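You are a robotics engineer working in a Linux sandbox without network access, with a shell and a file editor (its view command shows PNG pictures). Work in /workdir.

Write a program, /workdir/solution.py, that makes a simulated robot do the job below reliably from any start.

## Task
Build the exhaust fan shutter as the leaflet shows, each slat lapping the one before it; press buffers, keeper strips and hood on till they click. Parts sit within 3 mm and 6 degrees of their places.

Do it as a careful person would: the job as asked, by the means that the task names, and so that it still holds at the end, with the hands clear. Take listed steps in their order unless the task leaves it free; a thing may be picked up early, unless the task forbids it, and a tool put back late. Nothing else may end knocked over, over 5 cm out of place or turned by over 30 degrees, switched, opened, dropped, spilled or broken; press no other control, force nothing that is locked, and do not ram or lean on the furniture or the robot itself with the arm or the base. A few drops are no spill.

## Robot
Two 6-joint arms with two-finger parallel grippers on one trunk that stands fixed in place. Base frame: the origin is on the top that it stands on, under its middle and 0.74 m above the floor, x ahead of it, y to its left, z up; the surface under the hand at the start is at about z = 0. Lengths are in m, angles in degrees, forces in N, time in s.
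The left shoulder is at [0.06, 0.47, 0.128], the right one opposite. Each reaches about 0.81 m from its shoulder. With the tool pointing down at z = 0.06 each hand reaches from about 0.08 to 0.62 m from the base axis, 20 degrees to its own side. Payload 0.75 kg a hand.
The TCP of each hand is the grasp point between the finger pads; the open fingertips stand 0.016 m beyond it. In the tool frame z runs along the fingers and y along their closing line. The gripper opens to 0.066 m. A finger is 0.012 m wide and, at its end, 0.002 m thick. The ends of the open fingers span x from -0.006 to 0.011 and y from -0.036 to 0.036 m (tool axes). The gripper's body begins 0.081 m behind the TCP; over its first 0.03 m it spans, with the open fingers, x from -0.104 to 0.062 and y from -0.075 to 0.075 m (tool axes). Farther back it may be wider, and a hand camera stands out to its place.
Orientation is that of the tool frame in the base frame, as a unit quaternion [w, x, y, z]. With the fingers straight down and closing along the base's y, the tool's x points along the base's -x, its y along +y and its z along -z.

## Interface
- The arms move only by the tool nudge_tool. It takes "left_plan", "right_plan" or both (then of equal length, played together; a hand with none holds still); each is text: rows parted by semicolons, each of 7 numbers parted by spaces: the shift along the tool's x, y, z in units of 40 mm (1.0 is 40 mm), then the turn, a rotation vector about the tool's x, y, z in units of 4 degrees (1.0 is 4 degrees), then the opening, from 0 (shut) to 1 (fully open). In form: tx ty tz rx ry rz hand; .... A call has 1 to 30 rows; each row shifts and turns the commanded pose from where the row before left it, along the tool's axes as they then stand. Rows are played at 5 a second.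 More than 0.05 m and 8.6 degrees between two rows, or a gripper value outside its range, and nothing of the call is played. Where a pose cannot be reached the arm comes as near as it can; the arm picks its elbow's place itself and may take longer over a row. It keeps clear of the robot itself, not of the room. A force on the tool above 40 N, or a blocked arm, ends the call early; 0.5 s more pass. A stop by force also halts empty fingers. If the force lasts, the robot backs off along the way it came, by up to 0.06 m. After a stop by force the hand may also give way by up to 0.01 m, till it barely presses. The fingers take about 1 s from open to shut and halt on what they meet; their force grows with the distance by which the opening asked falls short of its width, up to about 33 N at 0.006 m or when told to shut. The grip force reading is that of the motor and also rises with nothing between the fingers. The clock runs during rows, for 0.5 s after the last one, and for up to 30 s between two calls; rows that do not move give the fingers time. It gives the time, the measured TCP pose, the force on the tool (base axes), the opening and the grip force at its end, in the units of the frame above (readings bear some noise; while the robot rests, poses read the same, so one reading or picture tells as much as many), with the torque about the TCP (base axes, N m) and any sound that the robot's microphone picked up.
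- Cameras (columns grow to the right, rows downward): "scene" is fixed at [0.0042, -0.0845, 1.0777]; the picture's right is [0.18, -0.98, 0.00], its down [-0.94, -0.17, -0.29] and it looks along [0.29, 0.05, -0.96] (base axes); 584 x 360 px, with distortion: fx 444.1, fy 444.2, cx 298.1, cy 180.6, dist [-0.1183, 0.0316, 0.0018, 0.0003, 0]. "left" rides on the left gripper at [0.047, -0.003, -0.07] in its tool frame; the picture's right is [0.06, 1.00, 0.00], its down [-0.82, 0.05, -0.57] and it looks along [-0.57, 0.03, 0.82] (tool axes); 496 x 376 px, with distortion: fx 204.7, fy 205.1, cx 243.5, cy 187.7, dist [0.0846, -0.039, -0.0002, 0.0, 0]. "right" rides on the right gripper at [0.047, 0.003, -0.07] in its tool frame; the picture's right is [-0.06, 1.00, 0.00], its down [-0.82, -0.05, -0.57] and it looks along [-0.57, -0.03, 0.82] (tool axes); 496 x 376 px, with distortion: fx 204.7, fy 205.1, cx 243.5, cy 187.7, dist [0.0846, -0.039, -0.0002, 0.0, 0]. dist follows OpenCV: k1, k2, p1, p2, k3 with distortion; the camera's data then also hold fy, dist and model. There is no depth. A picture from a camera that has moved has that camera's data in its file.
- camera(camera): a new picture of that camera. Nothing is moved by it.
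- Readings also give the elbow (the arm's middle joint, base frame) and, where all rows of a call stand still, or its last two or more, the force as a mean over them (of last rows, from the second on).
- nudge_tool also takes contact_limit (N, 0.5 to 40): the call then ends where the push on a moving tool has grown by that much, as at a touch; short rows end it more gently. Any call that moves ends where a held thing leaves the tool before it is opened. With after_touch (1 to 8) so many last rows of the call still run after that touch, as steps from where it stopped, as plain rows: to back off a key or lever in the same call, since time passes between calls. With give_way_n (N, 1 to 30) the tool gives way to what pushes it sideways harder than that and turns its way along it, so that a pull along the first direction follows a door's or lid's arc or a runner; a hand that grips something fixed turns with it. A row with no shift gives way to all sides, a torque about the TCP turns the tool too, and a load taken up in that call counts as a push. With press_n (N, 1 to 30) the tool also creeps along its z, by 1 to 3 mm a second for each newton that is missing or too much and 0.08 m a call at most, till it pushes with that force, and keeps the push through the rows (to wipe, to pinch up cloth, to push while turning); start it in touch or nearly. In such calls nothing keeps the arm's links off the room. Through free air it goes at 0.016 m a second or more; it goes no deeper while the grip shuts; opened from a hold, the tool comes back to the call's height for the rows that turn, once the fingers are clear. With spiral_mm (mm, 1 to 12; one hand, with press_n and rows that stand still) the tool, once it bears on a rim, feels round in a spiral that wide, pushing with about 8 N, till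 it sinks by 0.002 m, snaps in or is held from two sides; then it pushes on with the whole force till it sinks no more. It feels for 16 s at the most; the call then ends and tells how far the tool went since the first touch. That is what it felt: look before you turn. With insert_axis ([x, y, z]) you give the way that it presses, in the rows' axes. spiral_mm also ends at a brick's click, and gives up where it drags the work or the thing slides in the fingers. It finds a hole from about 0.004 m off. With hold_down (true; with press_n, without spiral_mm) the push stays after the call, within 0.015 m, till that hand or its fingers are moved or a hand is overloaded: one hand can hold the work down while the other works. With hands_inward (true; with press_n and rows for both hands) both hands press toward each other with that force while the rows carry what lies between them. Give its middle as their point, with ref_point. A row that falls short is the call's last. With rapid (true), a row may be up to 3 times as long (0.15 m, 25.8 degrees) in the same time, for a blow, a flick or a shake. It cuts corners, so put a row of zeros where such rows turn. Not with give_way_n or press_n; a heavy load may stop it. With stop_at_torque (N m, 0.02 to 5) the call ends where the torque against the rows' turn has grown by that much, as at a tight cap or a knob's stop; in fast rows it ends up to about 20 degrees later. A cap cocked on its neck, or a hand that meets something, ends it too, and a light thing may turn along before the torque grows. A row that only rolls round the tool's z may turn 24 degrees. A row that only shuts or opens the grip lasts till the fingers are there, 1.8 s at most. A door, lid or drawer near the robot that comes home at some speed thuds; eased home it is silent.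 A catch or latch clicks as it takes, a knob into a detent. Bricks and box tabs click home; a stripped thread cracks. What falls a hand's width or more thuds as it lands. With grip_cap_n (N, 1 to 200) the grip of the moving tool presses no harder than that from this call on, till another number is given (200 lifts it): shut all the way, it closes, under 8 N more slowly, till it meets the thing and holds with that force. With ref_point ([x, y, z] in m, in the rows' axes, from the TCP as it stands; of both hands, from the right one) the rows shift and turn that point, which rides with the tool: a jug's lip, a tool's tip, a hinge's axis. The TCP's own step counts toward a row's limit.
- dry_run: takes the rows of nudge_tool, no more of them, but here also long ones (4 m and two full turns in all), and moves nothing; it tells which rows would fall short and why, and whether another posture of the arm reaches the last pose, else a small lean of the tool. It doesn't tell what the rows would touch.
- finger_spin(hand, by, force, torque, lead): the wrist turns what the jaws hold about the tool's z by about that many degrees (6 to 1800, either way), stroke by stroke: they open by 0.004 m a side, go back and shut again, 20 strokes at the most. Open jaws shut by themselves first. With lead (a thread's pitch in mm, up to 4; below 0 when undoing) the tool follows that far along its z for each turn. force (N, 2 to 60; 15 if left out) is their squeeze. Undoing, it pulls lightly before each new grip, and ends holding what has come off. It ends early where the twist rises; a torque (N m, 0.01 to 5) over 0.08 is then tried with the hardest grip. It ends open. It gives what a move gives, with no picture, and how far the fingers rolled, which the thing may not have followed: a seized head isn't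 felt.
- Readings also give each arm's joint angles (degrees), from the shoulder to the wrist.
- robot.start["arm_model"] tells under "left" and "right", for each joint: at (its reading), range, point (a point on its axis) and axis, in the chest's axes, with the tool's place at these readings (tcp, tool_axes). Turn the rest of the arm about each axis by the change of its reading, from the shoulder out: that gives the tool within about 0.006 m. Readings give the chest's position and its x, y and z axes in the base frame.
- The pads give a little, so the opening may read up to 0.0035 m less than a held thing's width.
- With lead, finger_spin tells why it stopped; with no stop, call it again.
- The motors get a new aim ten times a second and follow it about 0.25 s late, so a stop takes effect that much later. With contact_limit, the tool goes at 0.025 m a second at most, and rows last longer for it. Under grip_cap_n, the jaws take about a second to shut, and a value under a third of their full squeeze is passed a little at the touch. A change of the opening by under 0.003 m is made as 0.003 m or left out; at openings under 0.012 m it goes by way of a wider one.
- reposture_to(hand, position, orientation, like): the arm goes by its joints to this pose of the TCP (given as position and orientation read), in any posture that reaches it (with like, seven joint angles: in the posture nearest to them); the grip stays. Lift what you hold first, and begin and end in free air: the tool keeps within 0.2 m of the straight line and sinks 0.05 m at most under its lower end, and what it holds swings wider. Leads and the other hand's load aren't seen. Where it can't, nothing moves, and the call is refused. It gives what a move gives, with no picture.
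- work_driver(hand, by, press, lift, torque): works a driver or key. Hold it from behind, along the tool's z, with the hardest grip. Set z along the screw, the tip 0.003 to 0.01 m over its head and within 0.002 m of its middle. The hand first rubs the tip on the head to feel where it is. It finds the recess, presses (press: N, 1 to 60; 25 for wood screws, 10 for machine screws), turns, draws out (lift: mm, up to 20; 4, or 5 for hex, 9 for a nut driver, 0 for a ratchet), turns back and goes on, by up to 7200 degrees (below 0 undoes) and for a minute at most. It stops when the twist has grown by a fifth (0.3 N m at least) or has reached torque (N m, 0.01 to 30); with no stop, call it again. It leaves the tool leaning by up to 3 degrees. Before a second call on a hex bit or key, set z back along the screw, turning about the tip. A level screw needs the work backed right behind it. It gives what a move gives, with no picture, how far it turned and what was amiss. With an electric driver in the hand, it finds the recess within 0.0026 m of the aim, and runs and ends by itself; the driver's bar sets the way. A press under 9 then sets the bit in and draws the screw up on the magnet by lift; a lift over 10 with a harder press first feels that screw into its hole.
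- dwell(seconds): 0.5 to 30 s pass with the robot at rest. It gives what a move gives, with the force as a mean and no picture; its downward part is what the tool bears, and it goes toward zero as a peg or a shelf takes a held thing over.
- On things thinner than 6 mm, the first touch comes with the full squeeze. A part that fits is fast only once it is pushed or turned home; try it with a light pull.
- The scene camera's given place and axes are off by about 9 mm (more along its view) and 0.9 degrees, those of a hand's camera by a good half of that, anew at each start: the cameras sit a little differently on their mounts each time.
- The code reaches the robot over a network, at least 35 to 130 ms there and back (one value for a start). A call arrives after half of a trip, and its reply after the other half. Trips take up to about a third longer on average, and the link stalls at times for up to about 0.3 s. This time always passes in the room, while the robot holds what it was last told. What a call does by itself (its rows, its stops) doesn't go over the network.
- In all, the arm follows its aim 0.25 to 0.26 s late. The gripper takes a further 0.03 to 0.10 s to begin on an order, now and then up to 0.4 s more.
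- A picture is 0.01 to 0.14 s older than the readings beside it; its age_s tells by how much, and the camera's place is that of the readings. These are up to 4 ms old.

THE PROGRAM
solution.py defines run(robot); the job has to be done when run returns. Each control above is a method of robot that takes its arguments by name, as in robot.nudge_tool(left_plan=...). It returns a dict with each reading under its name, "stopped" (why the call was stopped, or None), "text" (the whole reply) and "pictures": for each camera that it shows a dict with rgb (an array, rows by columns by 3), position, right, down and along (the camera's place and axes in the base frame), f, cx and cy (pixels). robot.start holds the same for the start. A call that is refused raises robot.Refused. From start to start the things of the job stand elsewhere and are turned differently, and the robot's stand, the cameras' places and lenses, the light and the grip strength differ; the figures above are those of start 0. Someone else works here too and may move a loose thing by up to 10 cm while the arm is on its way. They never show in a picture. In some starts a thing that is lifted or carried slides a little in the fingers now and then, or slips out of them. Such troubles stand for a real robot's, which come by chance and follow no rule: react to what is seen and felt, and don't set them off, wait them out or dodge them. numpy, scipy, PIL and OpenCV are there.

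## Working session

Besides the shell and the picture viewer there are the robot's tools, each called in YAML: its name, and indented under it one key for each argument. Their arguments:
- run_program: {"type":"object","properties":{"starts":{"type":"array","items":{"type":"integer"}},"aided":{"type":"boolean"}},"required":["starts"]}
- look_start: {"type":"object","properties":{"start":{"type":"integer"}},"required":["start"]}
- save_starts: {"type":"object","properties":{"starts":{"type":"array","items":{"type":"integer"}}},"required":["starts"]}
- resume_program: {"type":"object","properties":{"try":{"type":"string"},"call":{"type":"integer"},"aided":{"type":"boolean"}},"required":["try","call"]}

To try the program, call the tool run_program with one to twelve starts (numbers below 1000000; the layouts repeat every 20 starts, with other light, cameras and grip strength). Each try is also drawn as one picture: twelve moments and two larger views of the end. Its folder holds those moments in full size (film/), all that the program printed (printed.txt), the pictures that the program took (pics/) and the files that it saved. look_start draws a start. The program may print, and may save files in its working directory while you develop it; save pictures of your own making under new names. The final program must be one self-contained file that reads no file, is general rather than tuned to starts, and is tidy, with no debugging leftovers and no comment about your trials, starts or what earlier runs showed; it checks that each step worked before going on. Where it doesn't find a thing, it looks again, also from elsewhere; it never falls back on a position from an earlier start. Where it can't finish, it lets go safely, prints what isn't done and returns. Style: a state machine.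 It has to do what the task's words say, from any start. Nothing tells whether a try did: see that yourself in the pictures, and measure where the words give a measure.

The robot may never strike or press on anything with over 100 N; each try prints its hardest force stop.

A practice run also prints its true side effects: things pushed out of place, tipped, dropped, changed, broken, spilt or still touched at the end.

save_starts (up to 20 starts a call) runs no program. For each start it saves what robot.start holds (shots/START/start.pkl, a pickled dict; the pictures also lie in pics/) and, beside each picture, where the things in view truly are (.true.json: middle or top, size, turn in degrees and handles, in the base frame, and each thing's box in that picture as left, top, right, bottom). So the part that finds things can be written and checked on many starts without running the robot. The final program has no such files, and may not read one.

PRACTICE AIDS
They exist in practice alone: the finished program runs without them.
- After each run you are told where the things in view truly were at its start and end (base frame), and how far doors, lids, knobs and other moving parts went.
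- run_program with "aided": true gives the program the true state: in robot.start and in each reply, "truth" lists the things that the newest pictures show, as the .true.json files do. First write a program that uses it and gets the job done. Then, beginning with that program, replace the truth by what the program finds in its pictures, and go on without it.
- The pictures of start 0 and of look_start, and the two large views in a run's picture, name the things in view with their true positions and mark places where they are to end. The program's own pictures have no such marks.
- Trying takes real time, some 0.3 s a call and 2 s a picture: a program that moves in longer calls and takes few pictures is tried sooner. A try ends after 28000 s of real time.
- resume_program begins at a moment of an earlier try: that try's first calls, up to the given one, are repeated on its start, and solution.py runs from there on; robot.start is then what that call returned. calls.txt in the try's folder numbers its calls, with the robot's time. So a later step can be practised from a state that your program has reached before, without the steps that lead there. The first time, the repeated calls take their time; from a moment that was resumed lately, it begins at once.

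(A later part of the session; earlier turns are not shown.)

```bash
cd /workdir && cat src/shape.py src/view.py
```

```text
from src.geom import *
from types import SimpleNamespace


def prism(axis, low, high, profile, tint):
    """A convex profile, given in the two axes that follow `axis`, drawn out along it. Lengths are in mm."""
    profile = np.array(profile, float)
    n = len(profile)
    corners = np.zeros((2 * n, 3))
    corners[:, [(axis + 1) % 3, (axis + 2) % 3]] = np.tile(profile, (2, 1))
    corners[:, axis] = np.repeat(sorted((low, high)), n)
    corners *= MM
    along, i = np.eye(3)[axis], np.arange(n)
    normals = unit(np.cross(corners[(i + 1) % n] - corners[i], along))
    normals *= np.sign(((corners[i] - corners.mean(0)) * normals).sum(1))[:, None]
    normals = np.vstack([normals, -along, along])
    edges = np.vstack([np.c_[i, (i + 1) % n, i, [n] * n], np.c_[n + i, n + (i + 1) % n, i, [n + 1] * n],
                       np.c_[i, n + i, i, (i - 1) % n]])
    return SimpleNamespace(corners=corners, normals=normals, levels=(corners @ normals.T).max(0), edges=edges, tint=tint)


def box(x0, x1, y0, y1, z0, z1, tint):
    return prism(2, z0, z1, [(x0, y0), (x1, y0), (x1, y1), (x0, y1)], tint)


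def rod(axis, low, high, a, b, radius, tint, sides=12):
    angle = np.arange(sides) * 2 * np.pi / sides
    radius *= (1 + 1 / np.cos(np.pi / sides)) / 2
    return prism(axis, low, high, np.c_[a + radius * np.cos(angle), b + radius * np.sin(angle)], tint)


class Shape:
    """A thing's form as a union of convex solids, with what is needed to foretell its edges in a picture."""

    def __init__(self, solids, spacing=4.0):
        self.spacing = spacing
        faces = max(len(s.levels) for s in solids)
        self.tint = solids[0].tint
        self.tints = np.array([s.tint for s in solids] + [""])
        self.normals = np.array([np.resize(s.normals, (faces, 3)) for s in solids])
        self.levels = np.array([np.resize(s.levels, faces) for s in solids])
        self.corners = np.vstack([s.corners for s in solids])
        self.low = np.array([s.corners.min(0) for s in solids])
        self.high = np.array([s.corners.max(0) for s in solids])
        self.heads, self.tails = (np.vstack([s.corners[s.edges[:, k]] for s in solids]) for k in (0, 1))
        self.faces = [np.vstack([s.normals[s.edges[:, k]] for s in solids]) for k in (2, 3)]
        self.owner = np.concatenate([[i] * len(s.edges) for i, s in enumerate(solids)])

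    def cast(self, eye, rays, shrink=0.0):
        """For each ray: how far along it the shape is met, which solid is met, and the normal there."""
        with np.errstate(all="ignore"):
            a, b = (self.low + min(shrink, 0) - eye) / rays[:, None], (self.high - min(shrink, 0) - eye) / rays[:, None]
            ray, solid = np.nonzero(np.minimum(a, b).max(2) <= np.maximum(a, b).min(2))
            slope = np.einsum("nkj,nj->nk", self.normals[solid], rays[ray])
            reach = (self.levels - shrink - self.normals @ eye)[solid] / slope
        enter = np.where(slope < 0, reach, -np.inf)
        face, enter, leave = enter.argmax(1), enter.max(1), np.where(slope >= 0, reach, np.inf).min(1)
        hits = np.nonzero((enter < leave) & (enter > 0))[0]
        hits = hits[np.argsort(-enter[hits])]
        depth, met, normal = np.full(len(rays), 9.0), np.full(len(rays), -1), np.zeros((len(rays), 3))
        depth[ray[hits]], met[ray[hits]] = enter[hits], solid[hits]
        normal[ray[hits]] = self.normals[solid[hits], face[hits]]
        return depth, met, normal

    def edges(self, eye, spacing):
        """Points on the edges that show from `eye`, about `spacing` radians apart.

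        Returns the points, the way across each edge (one radian long, outward at a rim), and whether it is a rim:
        a place where the shape's own tint ends."""
        front = [((eye - self.heads) * n).sum(1) > 0 for n in self.faces]
        sharp = (self.faces[0] * self.faces[1]).sum(1) < 0.8
        edge = np.nonzero((front[0] != front[1]) | (front[0] & front[1] & sharp))[0]
        span, sight = self.tails - self.heads, (self.tails + self.heads) / 2 - eye
        angle = (np.linalg.norm(np.cross(span, sight), axis=1) / (sight * sight).sum(1))[edge]
        count = np.floor(angle / spacing + edge * 0.618 % 1).astype(int)
        edge = np.repeat(edge, count)
        share = (np.arange(len(edge)) - np.repeat(np.cumsum(count) - count, count) + 0.5) / np.repeat(count, count)
        points = self.heads[edge] + span[edge] * share[:, None]
        rays = points - eye
        across = unit(np.cross(rays, span[edge])) * np.linalg.norm(rays, axis=1)[:, None]
        sides = [rays - 0.003 * across, rays + 0.003 * across]
        (depth0, met0, normal0), (depth1, met1, normal1) = (self.cast(eye, s) for s in sides)
        step = np.abs(((sides[0] * depth0[:, None] - sides[1] * depth1[:, None]) * normal0).sum(1)) > 1.2 * MM
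        tint0, tint1 = self.tints[met0], self.tints[met1]
        shows = (self.cast(eye, rays, 0.05 * MM)[0] > 0.998) & ((met0 == self.owner[edge]) | (met1 == self.owner[edge]))
        shows &= ((normal0 * normal1).sum(1) < 0.8) | step | (tint0 != tint1)
        rim = (tint0 == self.tint) != (tint1 == self.tint)
        across[tint0 != self.tint] *= -1
        self.last = (edge[shows], share[shows])  #DEV
        return points[shows], across[shows], rim[shows]
from src.shape import *
from scipy.linalg import eigh

MAT_COLOUR = np.array([105.0, 120.0, 98.0])


def ramp(x, zero, one):
    return np.clip((x - zero) / (one - zero), 0, 1)


def colour_gain(rgb):
    """The factors that bring a camera's colours to those in which the tints below are given."""
    pixels = cv2.blur(rgb, (3, 3))[::3, ::3].reshape(-1, 3) + 1.0
    red, blue = np.log(pixels[:, 0] / pixels[:, 1]), np.log(pixels[:, 2] / pixels[:, 1])
    mat = (red < -0.05) & (red > -0.28) & (blue < -0.05) & (blue > -0.35) & (pixels[:, 1] > 60)
    return MAT_COLOUR / np.median(pixels[mat], 0) if mat.sum() > 300 else np.ones(3)


def leverage(jac):
    """Weights, 1 on average, that let a few short edges count as much as many long ones."""
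    weight = np.ones(len(jac))
    for _ in range(2):
        share = ((jac @ np.linalg.inv((jac.T * weight) @ jac / len(jac) + 0.5 * np.eye(6))) * jac).sum(1) + 1e-6
        weight = np.clip(weight * share / (weight * share).mean(), 0.2, 8)
    return weight / weight.mean()


class View:
    """One picture of a hand's camera. Points and poses here are in the camera's own axes."""

    def __init__(self, picture, gain):
        self.rgb = picture["rgb"]
        self.focal = np.array([picture["f"], picture["fy"]])
        self.centre = np.array([picture["cx"], picture["cy"]]) - 0.5
        self.dist = np.array(picture["dist"], float)
        self.image = cv2.GaussianBlur((self.rgb * gain).astype(np.float32), (0, 0), 0.6)
        self.free = np.zeros(self.rgb.shape[:2], np.uint8)
        self.free[3:-3, 3:-3] = 1
        self.maps = {}

    def project(self, points):
        x, y = (points[..., k] / np.maximum(points[..., 2], 1e-4) for k in (0, 1))
        r2 = np.minimum(x * x + y * y, 2.8)
        k1, k2, p1, p2, k3 = self.dist
        gain = 1 + r2 * (k1 + r2 * (k2 + r2 * k3)) + 2 * p1 * np.clip(y, -2, 2) + 2 * p2 * np.clip(x, -2, 2)
        pixels = np.stack([x * gain + p2 * r2, y * gain + p1 * r2], -1) * self.focal + self.centre
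        return np.where(points[..., 2:] > 0.005, np.clip(pixels, -5000, 5000), -5000)

    def rays(self, pixels):
        K = np.array([[self.focal[0], 0, self.centre[0]], [0, self.focal[1], self.centre[1]], [0, 0, 1]])
        flat = cv2.undistortPointsIter(np.array(pixels, float).reshape(-1, 1, 2), K, self.dist, None, None, (3, 30, 1e-9))
        return np.c_[flat[:, 0], np.ones(len(flat))]

    def hide_below(self, line):
        pixels = self.project(line)
        far = 2000 * np.sign(line[0, 0])
        polygon = np.vstack([pixels, (pixels[-1, 0], 2000), (far, 2000), (far, pixels[0, 1])])
        cv2.fillPoly(self.free, [np.round(polygon).astype(np.int32)], 0)

    @staticmethod
    def read(image, pixels, method=cv2.INTER_LINEAR):
        if pixels.size == 0:
            return np.zeros(pixels.shape[:-1] + image.shape[2:])
        grid = pixels.astype(np.float32).reshape(len(pixels), -1, 2)
        return cv2.remap(image, grid, None, method).reshape(pixels.shape[:-1] + image.shape[2:])

    def shows(self, pixels):
        return self.read(self.free, pixels, cv2.INTER_NEAREST) > 0

    def tint(self, name, blur=0.0):
        """How well each pixel fits a tint, from 0 to 1."""
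        if (name, blur) not in self.maps:
            r, g, b = np.moveaxis(self.image, 2, 0)
            red, blue = np.log((r + 8) / (g + 8)), np.log((b + 8) / (g + 8))
            if blur:
                found = cv2.GaussianBlur(self.tint(name), (0, 0), blur)
            elif name == "pale":
                found = ramp(red, -0.07, -0.02) * ramp(red, 0.19, 0.13) * ramp(g, 50, 75) * ramp(blue, -0.42, -0.32)
            elif name == "dark":
                found = ramp(red, -0.10, -0.05) * ramp(red, 0.2, 0.13) * ramp(g, 170, 130) * ramp(blue, -0.22, -0.15)
            elif name == "black":
                found = ramp(g, 75, 50)
            elif name == "green":
                found = ramp(red, -0.24, -0.36)
            elif name == "red":
                found = ramp(red, 0.45, 0.75) * ramp(blue, -0.42, -0.3)
            else:
                found = ramp(red, 0.12, 0.18) * ramp(blue, -0.25, -0.33)
            self.maps[name, blur] = found.astype(np.float32)
        return self.maps[name, blur]

    def edges(self, shape, T, blockers, spacing):
        """The edge points of a shape at T that nothing hides, in the shape's own axes."""
        points, across, rim = shape.edges(inv(T)[:3, 3], spacing / self.focal[0])
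        seen = self.shows(self.project(apply(T, points)))
        for other, place in blockers:
            eye = inv(place)[:3, 3]
            seen &= other.cast(eye, apply(inv(place) @ T, points) - eye, -0.7 * MM)[0] > 1
        return points[seen], across[seen] / self.focal[0], rim[seen]

    def search(self, shape, T, spread, blockers, rng):
        """A few shifts of T, drawn within the covariance `spread`, at which the rims part the tint from the rest."""
        points, across, rim = self.edges(shape, T, blockers, shape.spacing)
        if rim.sum() < 8:
            return []
        root = np.linalg.cholesky(spread + 1e-12 * np.eye(6))
        jac = self.jacobian(T, points[rim], across[rim])[0] @ root
        picks = np.searchsorted(np.cumsum(leverage(jac)), (np.arange(90) + 0.5) / 90 * len(jac))
        points, across, jac = points[rim][picks] @ T[:3, :3].T, across[rim][picks] @ T[:3, :3].T, jac[picks]
        draws = rng.normal(size=(1500, 6)) * rng.uniform(0.3, 1.5, (1500, 1))
        for blur in (4.0, 3.0, 2.0, 1.2, 1.2):
            shifts = draws @ root.T
            turned = Rotation.from_rotvec(shifts[:, 3:]).as_matrix().transpose(0, 2, 1)
            inner, outer = (self.project((points + s * (blur + 0.5) * across) @ turned + (T[:3, 3] + shifts[:, None, :3]))
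                            for s in (-1, 1))
            image = self.tint(shape.tint, blur * 0.7)
            contrast = (self.read(image, inner) - self.read(image, outer)) * (self.shows(inner) & self.shows(outer))
            best = np.argsort(0.006 * (draws ** 2).sum(1) - contrast.mean(1))
            kept = []
            for draw in draws[best[:150]]:
                if all(np.abs(jac @ (draw - other)).mean() > 0.7 * blur for other in kept) and len(kept) < 10:
                    kept.append(draw)
            local = np.linalg.cholesky(np.linalg.inv(jac.T @ jac / len(jac) / (0.6 * blur) ** 2 + 6 * np.eye(6)))
            draws = np.vstack([kept] + [k + rng.normal(size=(n, 6)) @ local.T * rng.uniform(0.3, 1, (n, 1))
                                        for k, n in zip(kept, (200, 120, 80) + (40,) * 7)])
        return [root @ draw for draw in kept[:3]]

    def jacobian(self, T, points, across):
        """How each edge moves across itself (px) as T is nudged; also its pixels and its normals there."""
        at = apply(T, points)
        pixels = self.project(at)
        along = unit(self.project(at + 1e-4 * unit(np.cross(at, across @ T[:3, :3].T))) - pixels)
        normals = along[:, ::-1] * (1, -1)
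        normals *= np.sign(((self.project(at + across @ T[:3, :3].T) - pixels) * normals).sum(1))[:, None]
        slope = np.stack([((self.project(at + 1e-5 * axis) - pixels) * normals).sum(1) / 1e-5 for axis in (X, Y, Z)], 1)
        return np.c_[slope, np.cross(at - T[:3, 3], slope)], pixels, normals

    def steps(self, pixels, normals, rim, tint, reach):
        """Where along each normal the colour makes a step, and how likely each step is the edge sought."""
        offsets = np.arange(-reach - 1, reach + 1.01, 0.5)
        line = pixels[:, None] + normals[:, None] * offsets[:, None]
        colours = sum(self.read(self.image, line + k * normals[:, None, ::-1] * (1, -1), cv2.INTER_CUBIC) for k in (-1, 0, 1)) / 3
        slope = np.linalg.norm(colours[:, 2:] - colours[:, :-2], axis=2)
        before, here, after = slope[:, :-2], slope[:, 1:-1], slope[:, 2:]
        peak = (here > before) & (here >= after) & self.shows(line[:, 2:-2])
        where = offsets[2:-2] + peak * 0.25 * (before - after) / np.minimum(before - 2 * here + after, -1e-6)
        weight = peak * ramp(here / (colours[:, 2:-2].mean(2) + 40), 0.025, 0.11)
        inside = self.read(self.tint(tint), line[:, 2:-2] - 1.8 * normals[:, None])
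        return where, weight * np.where(rim[:, None], 0.15 + 0.85 * inside, 1)

    def refine(self, shape, T0, spread, blockers, shift):
        """Pulls the shape's edges, from T0 nudged by `shift`, onto the picture's."""
        T, prior = nudged(T0, shift), np.linalg.inv(spread + 1e-12 * np.eye(6))
        scale = np.repeat([3 * MM, np.radians(3)], 3)
        for widths in ((2.5, 2.0, 1.5, 1.2), (1.2, 1.0, 0.8, 0.8)):
            points, across, rim = self.edges(shape, T, blockers, shape.spacing)
            if len(points) < 8:
                return None
            jac, pixels, normals = self.jacobian(T, points, across)
            where, weight = self.steps(pixels, normals, rim, shape.tint, 2 * widths[0] + 1)
            worth = leverage(jac * scale) * np.where(rim, 1, 0.6)
            step, pull = np.zeros(6), prior @ gap(T0, T)
            for width in widths:
                like = weight * np.exp(-0.5 * ((where - (jac @ step)[:, None]) / width) ** 2)
                total = like.sum(1)
                found, trust = (like * where).sum(1) / (total + 1e-9), total / (total + 0.15)
                weighted = jac.T * trust * worth / max(1, len(jac) / 50) / (0.6 * width) ** 2
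                step = np.linalg.solve(weighted @ jac + prior, weighted @ found + pull)
            alone = step + np.linalg.solve(weighted @ jac + 0.02 * prior, weighted @ (found - jac @ step))
            T, measured = nudged(T, step), nudged(T, alone)
        miss, worth = gap(T, T0), worth / worth.sum()
        close = np.minimum(1.15 * trust, 1) * np.exp(-0.5 * ((found - jac @ step) / 1.2) ** 2)
        inside = self.read(self.tint(shape.tint), pixels + normals * (jac @ step - 1.5)[:, None])
        slack = 0.3 * np.diag(scale ** -2)
        weakest = eigh((jac.T * worth * close) @ jac + slack, (jac.T * worth) @ jac + slack, eigvals_only=True)[0]
        return SimpleNamespace(T=T, measured=measured, information=weighted @ jac, count=len(jac), match=worth @ close,
                               weakest=weakest, colour=(worth * rim) @ inside / (worth @ rim + 1e-9),
                               strain=np.sqrt(miss @ prior @ miss))

    def fit(self, shape, T, spread, blockers=()):
        """The pose near T, within the covariance `spread`, at which the shape best explains the picture; or None."""
        shifts = [np.zeros(6)]
        if np.sqrt(np.trace(spread[:3, :3]) + 0.08 ** 2 * np.trace(spread[3:, 3:])) / T[2, 3] * self.focal[0] > 2:
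            shifts += self.search(shape, T, spread, blockers, np.random.default_rng(0))
        fits = [f for f in (self.refine(shape, T, spread, blockers, s) for s in shifts) if f]
        return max(fits, key=lambda f: 2 * f.match + f.weakest + f.colour - 0.01 * f.strain ** 2, default=None)
```

```bash
cd /workdir && cat src/body.py src/world.py src/parts.py
```

```text
from src.kin import *
from src.view import *

FULL_OPENING = 0.066
TIP = 0.016
# Spread of an arm's unknown errors: joint offsets, give under its weight, place of its base, place of its camera.
ERROR_SPREAD = np.r_[np.radians([1.0, 1.5, 1.5, 3.0, 3.0, 3.0]), np.radians([0.3, 0.3, 1.0, 1.0]),
                     [3 * MM] * 3, np.radians([0.3] * 2), [1.2 * MM] * 3, np.radians([0.5] * 3)]


class Fingers:
    """The outline of the two open fingers in the tool's axes, in the manner of a Shape."""

    tint, spacing = "black", 4.0
    OUTLINE = np.array([(15.1, 14.4, -14), (8.8, 2.3, 16), (-0.95, 0, 16), (-17.65, 4.6, -30)]) * MM

    @classmethod
    def edges(cls, eye, spacing):
        share = np.linspace(0.07, 0.95, 16)[:, None]
        points, across = [], []
        for side in (-1, 1):
            outline = (cls.OUTLINE + Y * FULL_OPENING / 2) * (1, side, 1)
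            for head, tail in (outline[:2], outline[2:]):
                points.append(head + (tail - head) * share)
                rays = points[-1] - eye
                across.append(side * unit(np.cross(rays, tail - head)) * np.linalg.norm(rays, axis=1)[:, None])
        return np.vstack(points), np.vstack(across), np.ones(4 * len(share), bool)

    @classmethod
    def covers(cls, opening):
        """For each finger, a line over its tip below which the camera sees nothing."""
        outline = np.array([(19, 50, -17), (18, 30, -17), (17, 14, -14), (14, 8, 2), (11, 2, 17.5), (9, -1, 17.5),
                            (-2, -1, 17.5), (-10.3, 1.3, -6), (-18.7, 3.6, -30), (-27, 6, -54)]) * MM
        return [(outline + Y * opening / 2) * (1, side, 1) for side in (-1, 1)]


class Body:
    """Where an arm's fingers and camera truly are, given its readings."""

    def __init__(self, start, side):
        self.side = side
        self.chain = Chain(start["arm_model"][side], start["chest position"])
        self.gain = colour_gain(start["pictures"][side]["rgb"])
        self.told_mount = inv(self.read_pose(start)) @ self.told_camera(start["pictures"][side])
        self.mount = self.told_mount
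        self.errors = np.zeros(len(ERROR_SPREAD))

    def read_pose(self, reply):
        w, x, y, z = reply[self.side + "_orientation"]
        return pose(Rotation.from_quat([x, y, z, w]).as_matrix(), reply[self.side + "_position"])

    @staticmethod
    def told_camera(picture):
        axes = np.c_[picture["right"], picture["down"], picture["along"]]
        return pose(Rotation.from_matrix(axes).as_matrix(), picture["position"])

    def joints(self, reply, T):
        """The joint angles of a reply, refined by the finer reading T of the tool's pose."""
        q = np.radians(reply[self.side + "_joint angles"])[JOINTS]
        weight = np.repeat([1 / (0.1 * MM), 1 / np.radians(0.04)], 3)
        J, miss = self.chain.jacobian(q) * weight[:, None], gap(T, self.chain.forward(q)) * weight
        return q + np.linalg.solve(J.T @ J + np.eye(6) / np.radians(0.1) ** 2, J.T @ miss)

    def find_fingers(self, picture):
        """Learns from the open fingers in a picture how the camera sits on the hand."""
        view = View(picture, self.gain)
        found = view.fit(Fingers, inv(self.told_mount), np.diag(np.repeat([6 * MM, np.radians(0.3)], 3) ** 2))
        if found:
            self.mount = inv(found.T)
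        return found

    def offsets(self, q, errors):
        return errors[:6] + np.r_[0, errors[6:10], 0] * (self.chain.weight_torque(q) - (0, 4.5 * self.up, 3 * self.up, 0, 0, 0))

    @property
    def up(self):
        return np.sign(self.chain.weight_torque(self.chain.zero)[1])

    def ends(self, errors):
        base = nudged(pose(p=self.chain.points[1]), np.r_[errors[10:15], 0]) @ pose(p=-self.chain.points[1])
        return base, nudged(np.eye(4), errors[15:])

    def tool(self, q, errors=None):
        errors = self.errors if errors is None else errors
        base, hand = self.ends(errors)
        return base @ self.chain.forward(q + self.offsets(q, errors)) @ hand

    def camera(self, q, errors=None):
        return self.tool(q, errors) @ self.mount

    def view(self, picture, reply):
        view = View(picture, self.gain)
        view.body, view.q = self, self.joints(reply, self.told_camera(picture) @ inv(self.told_mount))
        for line in Fingers.covers(reply[self.side + "_gripper_width"]):
            view.hide_below(apply(inv(self.mount), line))
        camera = self.camera(view.q)
        view.slopes = np.array([gap(self.camera(view.q, self.errors + d), camera) for d in 1e-5 * np.eye(len(self.errors))]).T / 1e-5
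        return view
from src.body import *
from scipy.linalg import block_diag

# What one picture's reckoned camera pose may be off by, however well the arm's errors are known.
VIEW_NOISE = np.diag(np.repeat([0.4 * MM, np.radians(0.12)], 3) ** 2)
SHAPE_NOISE = np.diag(np.repeat([0.3 * MM, np.radians(0.2)], 3) ** 2)


def spread(shift, height, tilt, yaw):
    """The covariance of a pose, from its uncertainties in mm and degrees."""
    return np.diag(np.r_[np.array([shift, shift, height]) * MM, np.radians([tilt, tilt, yaw])] ** 2)


def both(R):
    return np.kron(np.eye(2), R)


class Place:
    """Where a thing stands for as long as nothing moves it."""

    def __init__(self, T, doubt):
        self.T, self.guess, self.doubt, self.cov, self.slot = T, T, doubt, doubt, None


class World:
    """Estimates the arms' errors and the places of things together, from all that the cameras have seen."""

    def __init__(self, bodies):
        self.bodies, self.places, self.sightings = bodies, [], []
        self.cov = np.diag(np.tile(ERROR_SPREAD, len(bodies)) ** 2)

    def columns(self, view):
        return len(ERROR_SPREAD) * self.bodies.index(view.body) + np.arange(len(ERROR_SPREAD))

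    def model(self, view, place):
        """A place's pose in the camera's axes, its slopes by the arm's errors and by the place, and its noise."""
        camera = view.body.camera(view.q)
        into = both(camera[:3, :3].T)
        lever = np.eye(6)
        lever[:3, 3:] = -skew(place.T[:3, 3] - camera[:3, 3])
        return inv(camera) @ place.T, np.c_[-into @ lever @ view.slopes, into], into @ lever @ VIEW_NOISE @ lever.T @ into.T

    def expect(self, view, place):
        """A place's pose in the camera's axes, and the covariance of that."""
        T, slopes, noise = self.model(view, place)
        columns = self.columns(view)
        if place.slot is None:
            cov = block_diag(self.cov[np.ix_(columns, columns)], place.doubt)
        else:
            columns = np.r_[columns, place.slot]
            cov = self.cov[np.ix_(columns, columns)]
        return T, slopes @ cov @ slopes.T + noise

    def add(self, view, place, fit):
        if place.slot is None:
            place.slot = len(self.bodies) * len(ERROR_SPREAD) + 6 * len(self.places) + np.arange(6)
            self.places.append(place)
        self.sightings.append((view, place, fit))
        self.solve()

    def solve(self):
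        count = len(self.bodies) * len(ERROR_SPREAD)
        for turn_number in range(5):
            normal = block_diag(np.diag(np.tile(ERROR_SPREAD, len(self.bodies)) ** -2), *(np.linalg.inv(p.doubt) for p in self.places))
            pull = normal @ np.concatenate([-b.errors for b in self.bodies] + [gap(p.guess, p.T) for p in self.places])
            for view, place, fit in self.sightings:
                T, slopes, noise = self.model(view, place)
                miss = gap(fit.measured, T)
                weight = np.linalg.solve(fit.information @ (noise + SHAPE_NOISE) + np.eye(6), fit.information)
                fit.chi = miss @ weight @ miss  #DEV
                if turn_number or fit is not self.sightings[-1][2]:
                    weight = weight / (1 + miss @ weight @ miss / 25)
                columns = np.r_[self.columns(view), place.slot]
                normal[np.ix_(columns, columns)] += slopes.T @ weight @ slopes
                pull[columns] += slopes.T @ weight @ miss
            self.cov = np.linalg.inv(normal)
            step = self.cov @ pull
            for body, part in zip(self.bodies, np.split(step[:count], len(self.bodies))):
                body.errors = body.errors + part
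            for place in self.places:
                place.T, place.cov = nudged(place.T, step[place.slot]), self.cov[np.ix_(place.slot, place.slot)]
            if turn_number and np.abs(step).max() < 1e-3:
                break
from src.world import *

# The parts, in mm. Each has x along its length and z up; the frame has y from the sill to the head.
POCKETS = -46 + 28.05 * np.arange(5)


def frame_solids():
    solids = [box(-70.1, 70.1, -96, -70.3, 0, 17.8, "pale"), box(-70.1, 70.1, 74.2, 96, 0, 33, "pale")]
    for s in (-1, 1):
        solids += [box(82.3 * s, 90.1 * s, -96, 96, 0, 33, "pale"), box(90.1 * s, 106.1 * s, -96, 96, 0, 2.2, "pale"),
                   box(70.1 * s, 82.3 * s, -96, 96, 0, 24.6, "pale"), box(63.3 * s, 70.1 * s, -70.3, 74.2, 0, 2.7, "pale")]
        starts = [[(-96, 33), (-96, 24.6)]] + [[(y + 4.9, 33), (y + 3, 28.6), (y + 3, 24.6)] for y in POCKETS]
        ends = [[(y - 3, 24.6), (y - 3, 28.6), (y - 4.9, 33)] for y in POCKETS] + [[(96, 24.6), (96, 33)]]
        solids += [prism(0, 70.1 * s, 82.3 * s, a + b, "pale") for a, b in zip(starts, ends)]
        solids += [rod(2, 33, 42.7, x * s, y, 2.75, "pale") for x, y in ((81, -80.1), (81, 80.1), (45, 86.2))]
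        solids += [rod(2, 17.8, 25.5, 40 * s, -79.4, 2, "pale")] + [rod(2, 2.2, 2.3, 98.2 * s, y, 2.7, "black") for y in (-80, 80)]
    return solids


FRAME = Shape(frame_solids())
SCREEN = Shape([box(61.2 * s, 68.7 * s, -70.5, 70.5, 0, 3, "green") for s in (-1, 1)]
               + [box(-61.2, 61.2, 62.7 * s, 70.5 * s, 0, 3, "green") for s in (-1, 1)]
               + [box(-61, 61, -5.85, 5.85, 2, 16, "green"), box(-61.2, 61.2, -62.7, 62.7, 1.5, 2, "mesh")])
BUFFER = Shape([rod(2, 0, 12, 0, 0, 6, "red", 16)], 1.5)
SLAT = Shape([box(-68.6, 68.6, -18.3, 15.8, -2.6, -1.1, "pale"), box(-68.6, 68.6, -18.3, -16.8, -1.1, 7.1, "pale"),
              rod(0, -68.6, 68.6, 15.4, -4.4, 2.85, "pale")] + [rod(0, 68.6 * s, 80.5 * s, 15.4, -4.4, 2.2, "black") for s in (-1, 1)], 3.0)
KEEPER = Shape([box(-88, 88, -9, 9, 0, 12, "dark")] + [rod(2, 12, 12.1, 80.1 * s, 0, 3.4, "black") for s in (-1, 1)], 3.0)
HOOD = Shape([box(-69, 69, -9, 9, 0, 9.7, "pale"), box(-69, 69, 5.7, 8.9, 9.7, 22.6, "pale"),
              prism(0, -69, 69, [(8.9, 22.6), (1.25, 36), (-1.95, 36), (5.7, 22.6)], "pale")]
             + [rod(2, 9.7, 9.8, 45 * s, 0, 3.35, "black") for s in (-1, 1)], 3.0)
```

```bash
cd /workdir && cat src/hand.py dev.py exp1.py exp3.py
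```

```text
from src.parts import *
import itertools

# The joints stick until their command leads them by this much; the shoulder's share grows with its load.
DEAD_BAND = np.radians([0.14, 0.135, 0.42, 0.18, 0.22, 0.15])
STIFFNESS = np.array([340.0, 340, 340, 110, 110, 110])
JOINT_NOISE = np.radians([0.06, 0.1, 0.12, 0.1, 0.12, 0.12])


class Trouble(Exception):
    """A step did not go as it should."""


class Hand(Body):
    """One arm: moves its fingers to true poses, in spite of the friction in its joints."""

    def __init__(self, robot, side):
        super().__init__(robot.start, side)
        self.robot, self.reply = robot, robot.start
        self.q = self.joints(self.reply, self.read_pose(self.reply))
        self.command, self.band = self.q.copy(), DEAD_BAND.copy()
        self.opening = FULL_OPENING
        self.clicks = 0

    @property
    def T(self):
        return self.tool(self.q)

    @property
    def width(self):
        return self.reply[self.side + "_gripper_width"]

    def look(self):
        return self.view(self.robot.camera(camera=self.side)["pictures"][self.side], self.reply)

    def joints_for(self, T, near=None):
        """The readings at which the fingers are truly at T, or None if that is not well within reach."""
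        base, hand = self.ends(self.errors)
        goal = inv(base) @ T @ inv(hand)
        shoulder = self.chain.points[1]
        wrist = goal[:3, 3] - 0.2 * goal[:3, 2] - shoulder
        if np.linalg.norm(wrist) > 0.594 or np.linalg.norm(wrist[:2]) < 0.1:
            return None
        q = near
        if near is None:
            q, home = self.chain.zero.copy(), self.chain.points[4] - shoulder
            q[0] += (np.arctan2(wrist[1], wrist[0]) - np.arctan2(home[1], home[0])) * self.chain.axes[0, 2]
            now, _, axes = self.chain.links(q)
            q[5] += rotvec(goal[:3, :3] @ now[:3, :3].T) @ axes[5]
        q = self.chain.inverse(goal, q)
        if q is None:
            return None
        q = q - self.offsets(q, self.errors)
        if near is None:
            q[5] = (q[5] + np.pi) % (2 * np.pi) - np.pi
        low, high = self.chain.range.T
        return q if np.all((q > low + 0.04) & (q < high - 0.04)) else None

    def path(self, q, T, step):
        """Joint angles along the straight way from q to T, eased at both ends; or None."""
        end = self.joints_for(T)
        if end is None:
            return None
        start = self.tool(q)
        count = max(np.linalg.norm(T[:3, 3] - start[:3, 3]) / step, np.abs(end - q).max() / np.radians(9) * min(2, 0.035 / step))
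        count = int(count * 1.15) + 2
        pace = np.minimum(np.minimum(np.arange(count) + 1, count - np.arange(count)), 3)
        way, near = [], q
        for share in np.cumsum(pace) / pace.sum():
            blend = q + (end - q) * share
            near = self.joints_for(pose(self.tool(blend)[:3, :3], start[:3, 3] + (T[:3, 3] - start[:3, 3]) * share), near)
            way.append(blend if near is None else near)
            near = way[-1]
        return way

    def bands(self, q):
        load = abs(self.chain.weight_torque(q)[1])
        return self.band * (1, max(load, 2), 1, 1, 1, 1)

    def play(self, commands, **options):
        """Sends joint commands as rows. Returns whether the rows ran to their end."""
        rows, aim = [], self.chain.forward(self.command)
        for command in commands:
            goal = self.chain.forward(command)
            whole = gap(goal, aim)
            count = int(max(np.linalg.norm(whole[:3]) / 0.048, np.linalg.norm(whole[3:]) / np.radians(8.4))) + 1
            for _ in range(count):
                local = both(aim[:3, :3].T) @ whole / count
                rows.append(np.r_[local[:3] / 0.04, np.degrees(local[3:]) / 4, self.opening / FULL_OPENING])
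                aim = nudged(aim, whole / count)
        self.command = commands[-1]
        for first in range(0, len(rows), 30):
            plan = "; ".join(" ".join(f"{value:.6f}" for value in row) for row in rows[first:first + 30])
            self.reply = self.robot.nudge_tool(**{self.side + "_plan": plan}, **options)
            self.q = self.joints(self.reply, self.read_pose(self.reply))
            self.clicks += self.reply["text"].count("click")
            if self.reply["stopped"] or "out of reach" in self.reply["text"]:
                self.command = self.q.copy()
                return False
        return True

    def follow(self, way, free=True, **options):
        """Leads the joints along a way. In free air, what they then lag by corrects the model of their friction."""
        commands, command, reached, sense = [], self.command, self.q, np.zeros(6)
        before, slack = self.q, self.command - self.q
        for q in way:
            moves = np.abs(q - reached) > np.radians(0.04)
            sense = np.where(moves, np.sign(q - reached), sense)
            command, reached = np.where(moves, q + sense * self.bands(q), command), np.where(moves, q, reached)
            commands.append(command)
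        done = self.play(commands, **options)
        if done and free:
            short = (reached - self.q) * sense
            stuck = (sense != 0) & (np.abs(self.q - before) < np.radians(0.04))
            self.command = self.command - sense * np.where(stuck, short + np.radians(0.03), 0.7 * short)
            reverse = (slack * sense < -0.5 * self.bands(self.q)) & (np.abs(way[-1] - before).max() < np.radians(4))
            self.band = np.clip(self.band * (1 + 0.15 * reverse * short / self.bands(self.q)), 0.6 * DEAD_BAND, 1.5 * DEAD_BAND)
        return done

    def move(self, *poses, step=0.035, **options):
        way = []
        for T in poses:
            leg = self.path(way[-1] if way else self.q, T, step)
            if leg is None:
                raise Trouble("a pose is out of reach")
            way += leg
        return self.follow(way, **options)

    def settle(self, T, points, tolerance, tries=8):
        """Creeps to T until some points of the tool are within (level, upright) mm of where T puts them."""
        scale = np.tile(1 / (np.array(tolerance)[[0, 0, 1]] * MM), len(points))
        for _ in range(tries):
            now = self.T
            miss = (apply(T, points) - apply(now, points)).ravel() * scale
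            lean = gap(T, now)[3:] / np.radians(1.5)
            if np.abs(miss).max() < 1 and np.abs(lean).max() < 1:
                return True
            J = self.chain.jacobian(self.q)
            J = np.vstack([np.vstack([J[:3] - skew(p) @ J[3:] for p in points @ now[:3, :3].T]) * scale[:, None], J[3:] / np.radians(1.5)])
            miss, best = np.r_[miss, lean], None
            lead = (self.command - self.q) / self.bands(self.q)
            for chosen in itertools.product((0, 1), repeat=6):
                chosen = np.array(chosen, bool)
                step = np.linalg.solve((J * chosen).T @ (J * chosen) + np.eye(6) * 1e3, (J * chosen).T @ miss)
                noise = JOINT_NOISE * chosen * (1.5 - 0.5 * np.clip(lead * np.sign(step), -1, 1))
                cost = ((J @ step - miss) ** 2).sum() + 0.3 * ((J * noise) ** 2).sum()
                if np.abs(step).max() > np.radians(0.05) and (best is None or cost < best[0]):
                    best = cost, step
            if best is None or not self.follow([self.q + best[1]] * 2):
                break
        return False

    def push(self, force, rows=4):
        """Bears with a force (base axes) on what the tool touches."""
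        goal = self.q + self.chain.jacobian(self.q)[:3].T @ force / STIFFNESS
        return self.play([self.command + (goal - self.command) * min(1, (k + 1) / (rows - 1)) for k in range(rows)])

    def grip(self, opening, **options):
        self.opening = float(np.clip(opening, 0, FULL_OPENING))
        self.play([self.command] * 3, **options)
import pickle,sys,time
sys.path.insert(0,'/workdir')
from src.hand import *
U=np.r_[[1e3]*3,[57.3]*3]
np.set_printoptions(linewidth=200,suppress=True,precision=1)
class Rec:
    def __init__(s,robot,run=None,upto=0):
        s.old=pickle.load(open('/workdir/runs/'+run+'/log.pkl','rb'))[:upto+1] if run else []
        s.r=robot; s.start=s.old[0][2] if run else robot.start; s.Refused=robot.Refused; s.log=[('start',{},s.start)]
    def __getattr__(s,n):
        def f(**k):
            i=len(s.log)
            if i<len(s.old):
                assert s.old[i][0]==n,(i,n); out=s.old[i][2]
                if i==len(s.old)-1: print('=====RESUMED',out.get('t'),s.r.start.get('t'))
            else: out=getattr(s.r,n)(**k)
            s.log.append((n,k,out)); return out
        return f
    def save(s): pickle.dump(s.log,open('log.pkl','wb'))
    def truth(s,name):
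        for n,k,r in s.log[::-1]:
            t=[t for t in r.get('truth') or [] if t['name']==name]
            if t: return t
class Replay:
    class Refused(Exception): pass
    class End(BaseException): pass
    def __init__(s,run): s.log=pickle.load(open(run+'/log.pkl','rb')); s.start=s.log[0][2]; s.i=0
    def __getattr__(s,n):
        def f(**k):
            s.i+=1
            if s.i>=len(s.log) or s.log[s.i][0]!=n: raise Replay.End(s.i)
            return s.log[s.i][2]
        return f
def draw(view,items,sc=2,gam=1):
    im=cv2.resize((255*(view.rgb/255.)**gam).astype(np.uint8),None,fx=sc,fy=sc,interpolation=cv2.INTER_CUBIC)
    for shape,T in items:
        P,a,rim=view.edges(shape,T,[o for o in items if o[1] is not T],max(0.7,5/sc))
        for (u,v),r in zip(view.project(apply(T,P)),rim):
            cv2.circle(im,(int(round(((u+.5)*sc-.5)*8)),int(round(((v+.5)*sc-.5)*8))),6,(255,0,0) if r else (0,90,255),-1,cv2.LINE_AA,3)
    return im
def sheet(ims,cols,path='/workdir/v/m.png'):
    ims=list(ims); H=max(i.shape[0] for i in ims);W=max(i.shape[1] for i in ims)
    ims=[cv2.copyMakeBorder(i,0,H-i.shape[0],0,W-i.shape[1],0) for i in ims]
    while len(ims)%cols: ims.append(ims[0]*0)
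    cv2.imwrite(path,np.vstack([np.hstack(ims[i:i+cols]) for i in range(0,len(ims),cols)])[:,:,::-1])
FITS=[]
def spy():
    old=View.fit
    def fit(s,shape,T,cov,bl=()):
        f=old(s,shape,T,cov,bl); FITS.append((s,shape,T,cov,bl,f)); return f
    View.fit=fit
def replay(job,run,quiet=True):
    import io,contextlib,traceback
    spy(); r=Replay(run); r2=Rec(r)
    with contextlib.redirect_stdout(io.StringIO() if quiet else sys.stdout):
        try: job(r2)
        except Replay.End as e: print('replay ended at',e,file=sys.stderr)
        except Exception: traceback.print_exc(limit=-1)
    return r2
from dev import *
def down(p,yaw): return pose(turn(Z,yaw)@DOWN,p)
def see(W,v,sh,pl,bl=(),name=''):
    T,cov=W.expect(v,pl); f=v.fit(sh,T,cov*2,bl)
    ok=f is not None and f.match>0.6 and f.weakest>0.45
    if f: print('  see',name,'n%d m%.2f w%.2f c%.2f s%.1f'%(f.count,f.match,f.weakest,f.colour,f.strain),gap(f.T,T)*U,'' if ok else 'REJ')
    if ok: W.add(v,pl,f)
    return f if ok else None
def state(h,tag,T=None):
    r=h.reply; s=h.side
    print(tag,'t',r['t'],(gap(h.T,T)*U) if T is not None else h.T[:3,3]*1e3,'F',r[s+'_wrist_force'],'w',h.width,r[s+'_grasp_force'],r['stopped'] or '',[l for l in r['text'].split('\n') if l and not l.startswith(('left','right','t:','chest'))] or '')
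def begin(robot):
    L,R=Hand(robot,'left'),Hand(robot,'right')
    for h in (L,R): h.find_fingers(robot.start['pictures'][h.side])
    return L,R,World([L,R])
def tpose(t,z): return pose(turn(Z,t['yaw']),(t['centre'][0],t['centre'][1],z))
def move_frame(robot,L,R,W):
    R.move(down((0.25,-0.3,0.16),0))
    fr=Place(tpose(robot.truth('shutter frame')[0],0),spread(8,.2,.05,4))
    c=fr.T[:3,3]
    for yaw,dz in ((0,0.15),(-90,0.13),(-160,0.15),(60,0.13)):
        T=down(c+(0,0,dz)+turn(Z,yaw)@(0.02,0,0),yaw)
        if L.joints_for(T) is None: T=down(c+(-0.05,0.05,dz),yaw)
        L.move(T); state(L,'view',T); see(W,L.look(),FRAME,fr,name='frame')
    goal=pose(turn(Z,180),(0.225,0.04,0)); opts=[]
    for name,p,a in (('head',(0,85.1,27),0),('sideA',(80.1,-4,27),90),('sideB',(-80.1,-4,27),90)):
        for flip in (0,180):
            G=pose(turn(Z,a+flip)@DOWN,np.array(p)*MM)@pose(p=(-0.003,0,0))
            qs=[L.joints_for(pose(p=(0,0,z))@F@G) for F in (fr.T,goal) for z in (0,0.07)]
            if all(q is not None for q in qs): opts.append((abs(qs[0][5]-qs[2][5])+(name!='head')*2,name,G))
    _,name,G=min(opts,key=lambda o:o[0]); print(name)
    up=lambda T,z: pose(p=(0,0,z))@T
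    L.opening=0.045
    L.move(up(fr.T@G,0.09),up(fr.T@G,0.04)); state(L,'hover',up(fr.T@G,0.04))
    fr=Place(fr.T,spread(8,.2,.05,4)); see(W,L.look(),FRAME,fr,name='frame')
    L.move(fr.T@G,step=0.012); state(L,'down',fr.T@G)
    n=len(robot.log); print(L.settle(fr.T@G,np.array([[0,0,TIP]]),(0.8,1)),len(robot.log)-n); state(L,'settled',fr.T@G)
    L.grip(0); state(L,'grip',fr.T@G)
    v=L.look(); H=v.fit(FRAME,*W.expect(v,Place(fr.T,spread(2,.3,.2,1)))).T
    T0=L.T
    for z in (0.02,0.06):
        L.move(up(T0,z),step=0.01); state(L,'lift',up(T0,z))
        v=L.look(); f=v.fit(FRAME,H,spread(2,2,4,4)); print('  in hand',f.match,gap(L.camera(v.q)@f.T,L.camera(v.q)@H)*U,'world',gap(L.camera(v.q)@f.T,fr.T)*U); H=f.T
    G=inv(L.mount@H)
    L.move(up(goal@G,0.06),step=0.02); state(L,'carried',up(goal@G,0.06))
    v=L.look(); f=v.fit(FRAME,H,spread(2,2,4,4)); print('  in hand',f.match,gap(L.camera(v.q)@f.T,L.camera(v.q)@H)*U); H=f.T; G=inv(L.mount@H)
    L.move(up(goal@G,0.008),step=0.012); L.settle(up(goal@G,0.008),np.array([[0,0,TIP]]),(1.5,2)); L.move(up(goal@G,-0.001),step=0.005,free=False); state(L,'set',goal@G)
    L.grip(0.04); L.move(up(L.T,0.06),step=0.015); L.opening=FULL_OPENING
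    fr=Place(goal,spread(5,.2,.05,3))
    L.move(down((0.24,0.04,0.14),-30)); see(W,L.look(),FRAME,fr,name='frame'); print(gap(fr.T,goal)*U,robot.truth('shutter frame'))
    print('err',L.errors/ERROR_SPREAD,'band',L.band/DEAD_BAND)
    return fr
def job(robot):
    L,R,W=begin(robot); move_frame(robot,L,R,W)
    for dz in (0.0,):
        T=down((0.3,0.12,0.10),0); L.move(T)
        for k in range(8):
            T=nudged(T,np.r_[np.random.default_rng(k).uniform(-1,1,3)*0.004,0,0,0]); n=len(robot.log)
            ok=L.settle(T,np.array([[0.05,0,TIP],[-0.11,0,TIP]]),(0.5,1.0),tries=12); print(ok,len(robot.log)-n,gap(L.T,T)*U)
from exp1 import *
up=lambda T,z: pose(p=(0,0,z))@T
def grasp(x,y,tip,yaw,lean=0):
    R=turn(Z,yaw)@DOWN@turn(Y,lean)
    return pose(R,np.array([x,y,tip])*MM)@pose(p=(-0.0025,0,-TIP))
def seat(x,y,z,yaw=0): return pose(turn(Z,yaw),np.array([x,y,z])*MM)
IMS=[]
def shot(v,items): IMS.append(draw(v,items,2)); cv2.imwrite('o%02d.png'%len(IMS),IMS[-1][:,:,::-1])
def choose(h,cands,pairs):
    best=None
    for cost,G in cands:
        for P,S in pairs:
            qs=[h.joints_for(up(F@G,z)) for F in (P.T,S) for z in (0,0.06)]
            if all(q is not None for q in qs):
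                c=cost+0.3*max(abs(q[5]) for q in qs)
                if best is None or c<best[0]: best=c,G,P,S
    return best[1:]
def pick(robot,W,h,sh,P,G,opening):
    h.opening=opening
    h.move(up(h.T,max(0,0.1-h.T[2,3])),up(P.T@G,0.07)); v=h.look(); f=see(W,v,sh,P,name='far')
    h.move(up(P.T@G,0.03)); v=h.look(); f=see(W,v,sh,P,name='near'); shot(v,[(sh,W.expect(v,P)[0])])
    h.settle(up(P.T@G,0.025),np.array([[0,0,TIP]]),(1.5,3),3)
    h.move(P.T@G,step=0.012); h.settle(P.T@G,np.array([[0,0,TIP]]),(1,0.8),4); state(h,'down',P.T@G)
    h.grip(0); state(h,'grip',P.T@G); held=inv(h.T)@P.T
    h.move(up(h.T,0.05),step=0.015)
    return inhand(h,h.look(),sh,held,(2,2,3,3))
def inhand(h,v,sh,held,sp):
    M=inv(h.mount); f=v.fit(sh,M@held,spread(*sp)); new=h.mount@f.T
    print('  held n%d m%.2f w%.2f c%.2f'%(f.count,f.match,f.weakest,f.colour),gap(new,held)*U); return new
def align(robot,W,h,sh,held,fr,S,placed,lift,pts,n=2):
    for k in range(n+1):
        v=h.look(); held=inhand(h,v,sh,held,(1,1,1.5,1.5)); C=inv(h.camera(v.q))
        bl=[(sh,inv(h.mount)@held)]+[(s,C@fr.T@T) for s,T in placed]
        f=see(W,v,FRAME,fr,bl,'frame')
        if f: print('  rel by picture',gap(inv(f.T)@inv(h.mount)@held,S)*U,'by model',gap(inv(fr.T)@h.T@held,S)*U)
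        if k==n: shot(v,bl+[(FRAME,C@fr.T)]); break
        T=up(fr.T@S@inv(held),lift)
        if k==0: h.move(T,step=0.012)
        i=len(robot.log); ok=h.settle(T,apply(held,np.array(pts)*MM),(0.5,1.2),8); print('  settle',ok,len(robot.log)-i,gap(h.T,T)*U)
    return held
def rel(h,tag,held,fr,S):
    r=h.reply; s=h.side
    print(tag,r['t'],gap(inv(fr.T)@h.T@held,S)*U,'F',r[s+'_wrist_force'],r[s+'_torque'],h.width,[l for l in r['text'].split('\n') if l and not l.startswith(('left','right','t:','chest'))] or '')
def place(robot,W,h,sh,held,fr,S,placed,lift,pts,opening,press=0,drop=0.0):
    h.move(up(h.T,max(0,0.11-h.T[2,3])),up(fr.T@S@inv(held),lift+0.035))
    held=align(robot,W,h,sh,held,fr,S,placed,lift,pts)
    T=fr.T@S@inv(held)
    for z in np.linspace(lift,drop,4)[1:]:
        h.move(up(T,z),step=0.004,free=False); rel(h,'in %.1f'%(z*1e3),held,fr,S)
    if press:
        for F in (8,16,24,32):
            h.push(-F*Z); rel(h,'push %d'%F,held,fr,S)
            if 'click' in h.reply['text']: break
    h.push(0*Z); h.grip(opening); rel(h,'open',held,fr,S)
    h.move(up(h.T,0.05),step=0.012); v=h.look(); C=inv(h.camera(v.q))
    f=v.fit(sh,C@fr.T@S,spread(2,2,3,2),[(FRAME,C@fr.T)]+[(s,C@fr.T@T) for s,T in placed]); print('  seated m%.2f'%f.match,gap(inv(C@fr.T)@f.T,S)*U)
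    shot(v,[(sh,f.T)]); placed.append((sh,S))
def things(robot,name):
    out=[]
    for n,k,r in robot.log:
        for t in r.get('truth') or []:
            if t['name']==name and all(np.linalg.norm(np.subtract(t['centre'],o['centre']))>0.01 for o in out): out.append(t)
    return out
def tplace(t,dz,dyaw=0): return Place(pose(turn(Z,t['yaw']+dyaw),np.array(t['centre'])-(0,0,dz*MM)),spread(4,1.5,1,3))
def job(robot):
    global place
    L,R,W=begin(robot); fr=move_frame(robot,L,R,W); placed=[]
    L.move(down((0.25,0.3,0.16),0))
    for p,yaw,tilt in (((0.24,-0.04,0.14),90,-15),((0.22,-0.03,0.12),0,0),((0.24,-0.05,0.14),170,0),((0.22,0.0,0.10),60,0)):
        R.move(down(p,yaw)@pose(turn(Y,tilt))); see(W,R.look(),FRAME,fr,name='frame')
    t=things(robot,'insect screen')[0]
    G,P,S=choose(R,[(abs(l)/10,grasp(15*s,0,6,90-90*s+180,l)) for s in (1,-1) for l in (0,10,-10)],[(tplace(t,8),seat(0,1.95,2.7,a)@fr.T*0+fr.T@seat(0,1.95,2.7,a)) for a in (0,180)])
    held=pick(robot,W,R,SCREEN,P,G,0.04); place(robot,W,R,SCREEN,held,fr,inv(fr.T)@S,placed,0.035,[(68,70,0),(-68,-70,0)],0.03)
    R.move(up(R.T,0.05),down((0.25,-0.22,0.2),0)); R.look()
    for t,x in zip(things(robot,'rubber buffer'),(40,-40)):
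        G,P,S=choose(R,[(abs(l)/10,grasp(0,0,2.5,0,l)) for l in (0,15,-15,22,-22)],[(tplace(t,6,a-t['yaw']),fr.T@seat(x,-79.4,17.8,b)) for a in (0,45,90) for b in (90,-90)])
        held=pick(robot,W,R,BUFFER,P,G,0.035); place(robot,W,R,BUFFER,held,fr,inv(fr.T)@S,placed,0.011,[(0,0,0)],0.03,1)
    R.move(down((0.22,-0.05,0.15),90),down((0.25,-0.3,0.16),0))
    def place(robot,W,h,sh,held,fr,S,placed,lift,pts,opening,press=0,drop=0.0):
        h.move(up(h.T,max(0,0.11-h.T[2,3])),up(fr.T@S@inv(held),lift+0.035))
        held=align(robot,W,h,sh,held,fr,S,placed,lift,pts,1)
        T=fr.T@S@inv(held); P=apply(held,np.array(pts)*MM)
        for k in range(12):
            z=max(drop,gap(h.T,T)[2]-0.003)
            h.settle(up(T,z),P,(0.6,0.6),1); rel(h,'in %.1f'%(z*1e3),held,fr,S)
            if h.reply[h.side+'_wrist_force'][2]>7 or gap(h.T,T)[2]<drop+0.0008: break
        if press:
            F=10
            for k in range(7):
                h.push(-F*Z); rel(h,'push %d'%F,held,fr,S); got=h.reply[h.side+'_wrist_force'][2]
                if got>30 or h.reply['stopped']: break
                F+=min(8,33-got)
        h.push(0*Z); h.grip(opening); rel(h,'open',held,fr,S)
        h.move(up(h.T,0.05),step=0.012); v=h.look(); C=inv(h.camera(v.q))
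        f=v.fit(sh,C@fr.T@S,spread(2,2,3,2),[(FRAME,C@fr.T)]+[(s,C@fr.T@T) for s,T in placed]); print('  seated m%.2f'%f.match,gap(inv(C@fr.T)@f.T,S)*U)
        shot(v,[(sh,f.T)]); placed.append((sh,inv(C@fr.T)@f.T))
    for i,t in enumerate(things(robot,'shutter slat')):
        S=pose(turn(X,-3),(0,POCKETS[i]*MM,0.0268+0.001))@pose(p=(0,-0.0154,0.0044))
        G,P,S=choose(L,[(abs(l)/10,grasp(25*s,0,-6,90-90*s+180,l)) for s in (1,-1) for l in (0,10,-10)],[(tplace(t,0),fr.T@S)])
        held=pick(robot,W,L,SLAT,P,G,0.052); place(robot,W,L,SLAT,held,fr,inv(fr.T)@S,placed,0.011,[(80,15.4,-4.4),(-80,15.4,-4.4)],0.045,0,0.004)
    L.move(down((0.25,0.3,0.16),0))
    for t,x in zip(things(robot,'keeper strip'),(81,-81)):
        G,P,S=choose(R,[(abs(l)/10,grasp(30*s,0,3,90-90*s+180,l)) for s in (1,-1) for l in (0,10,-10,20,-20)],[(tplace(t,6,90),fr.T@seat(x,0,33,b)) for b in (90,-90)])
        held=pick(robot,W,R,KEEPER,P,G,0.04); place(robot,W,R,KEEPER,held,fr,inv(fr.T)@S,placed,0.012,[(80,0,0),(-80,0,0)],0.035,1)
    t=things(robot,'rain hood')[0]
    G,P,S=choose(R,[(abs(l)/10,grasp(15*s,0,2.5,90-90*s+180,l)) for s in (1,-1) for l in (0,10,-10,20,-20)],[(tplace(t,18),fr.T@seat(0,86.2,33))])
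    held=pick(robot,W,R,HOOD,P,G,0.04); place(robot,W,R,HOOD,held,fr,inv(fr.T)@S,placed,0.012,[(45,0,0),(-45,0,0)],0.035,1)
    R.move(down((0.25,-0.1,0.2),90))
```

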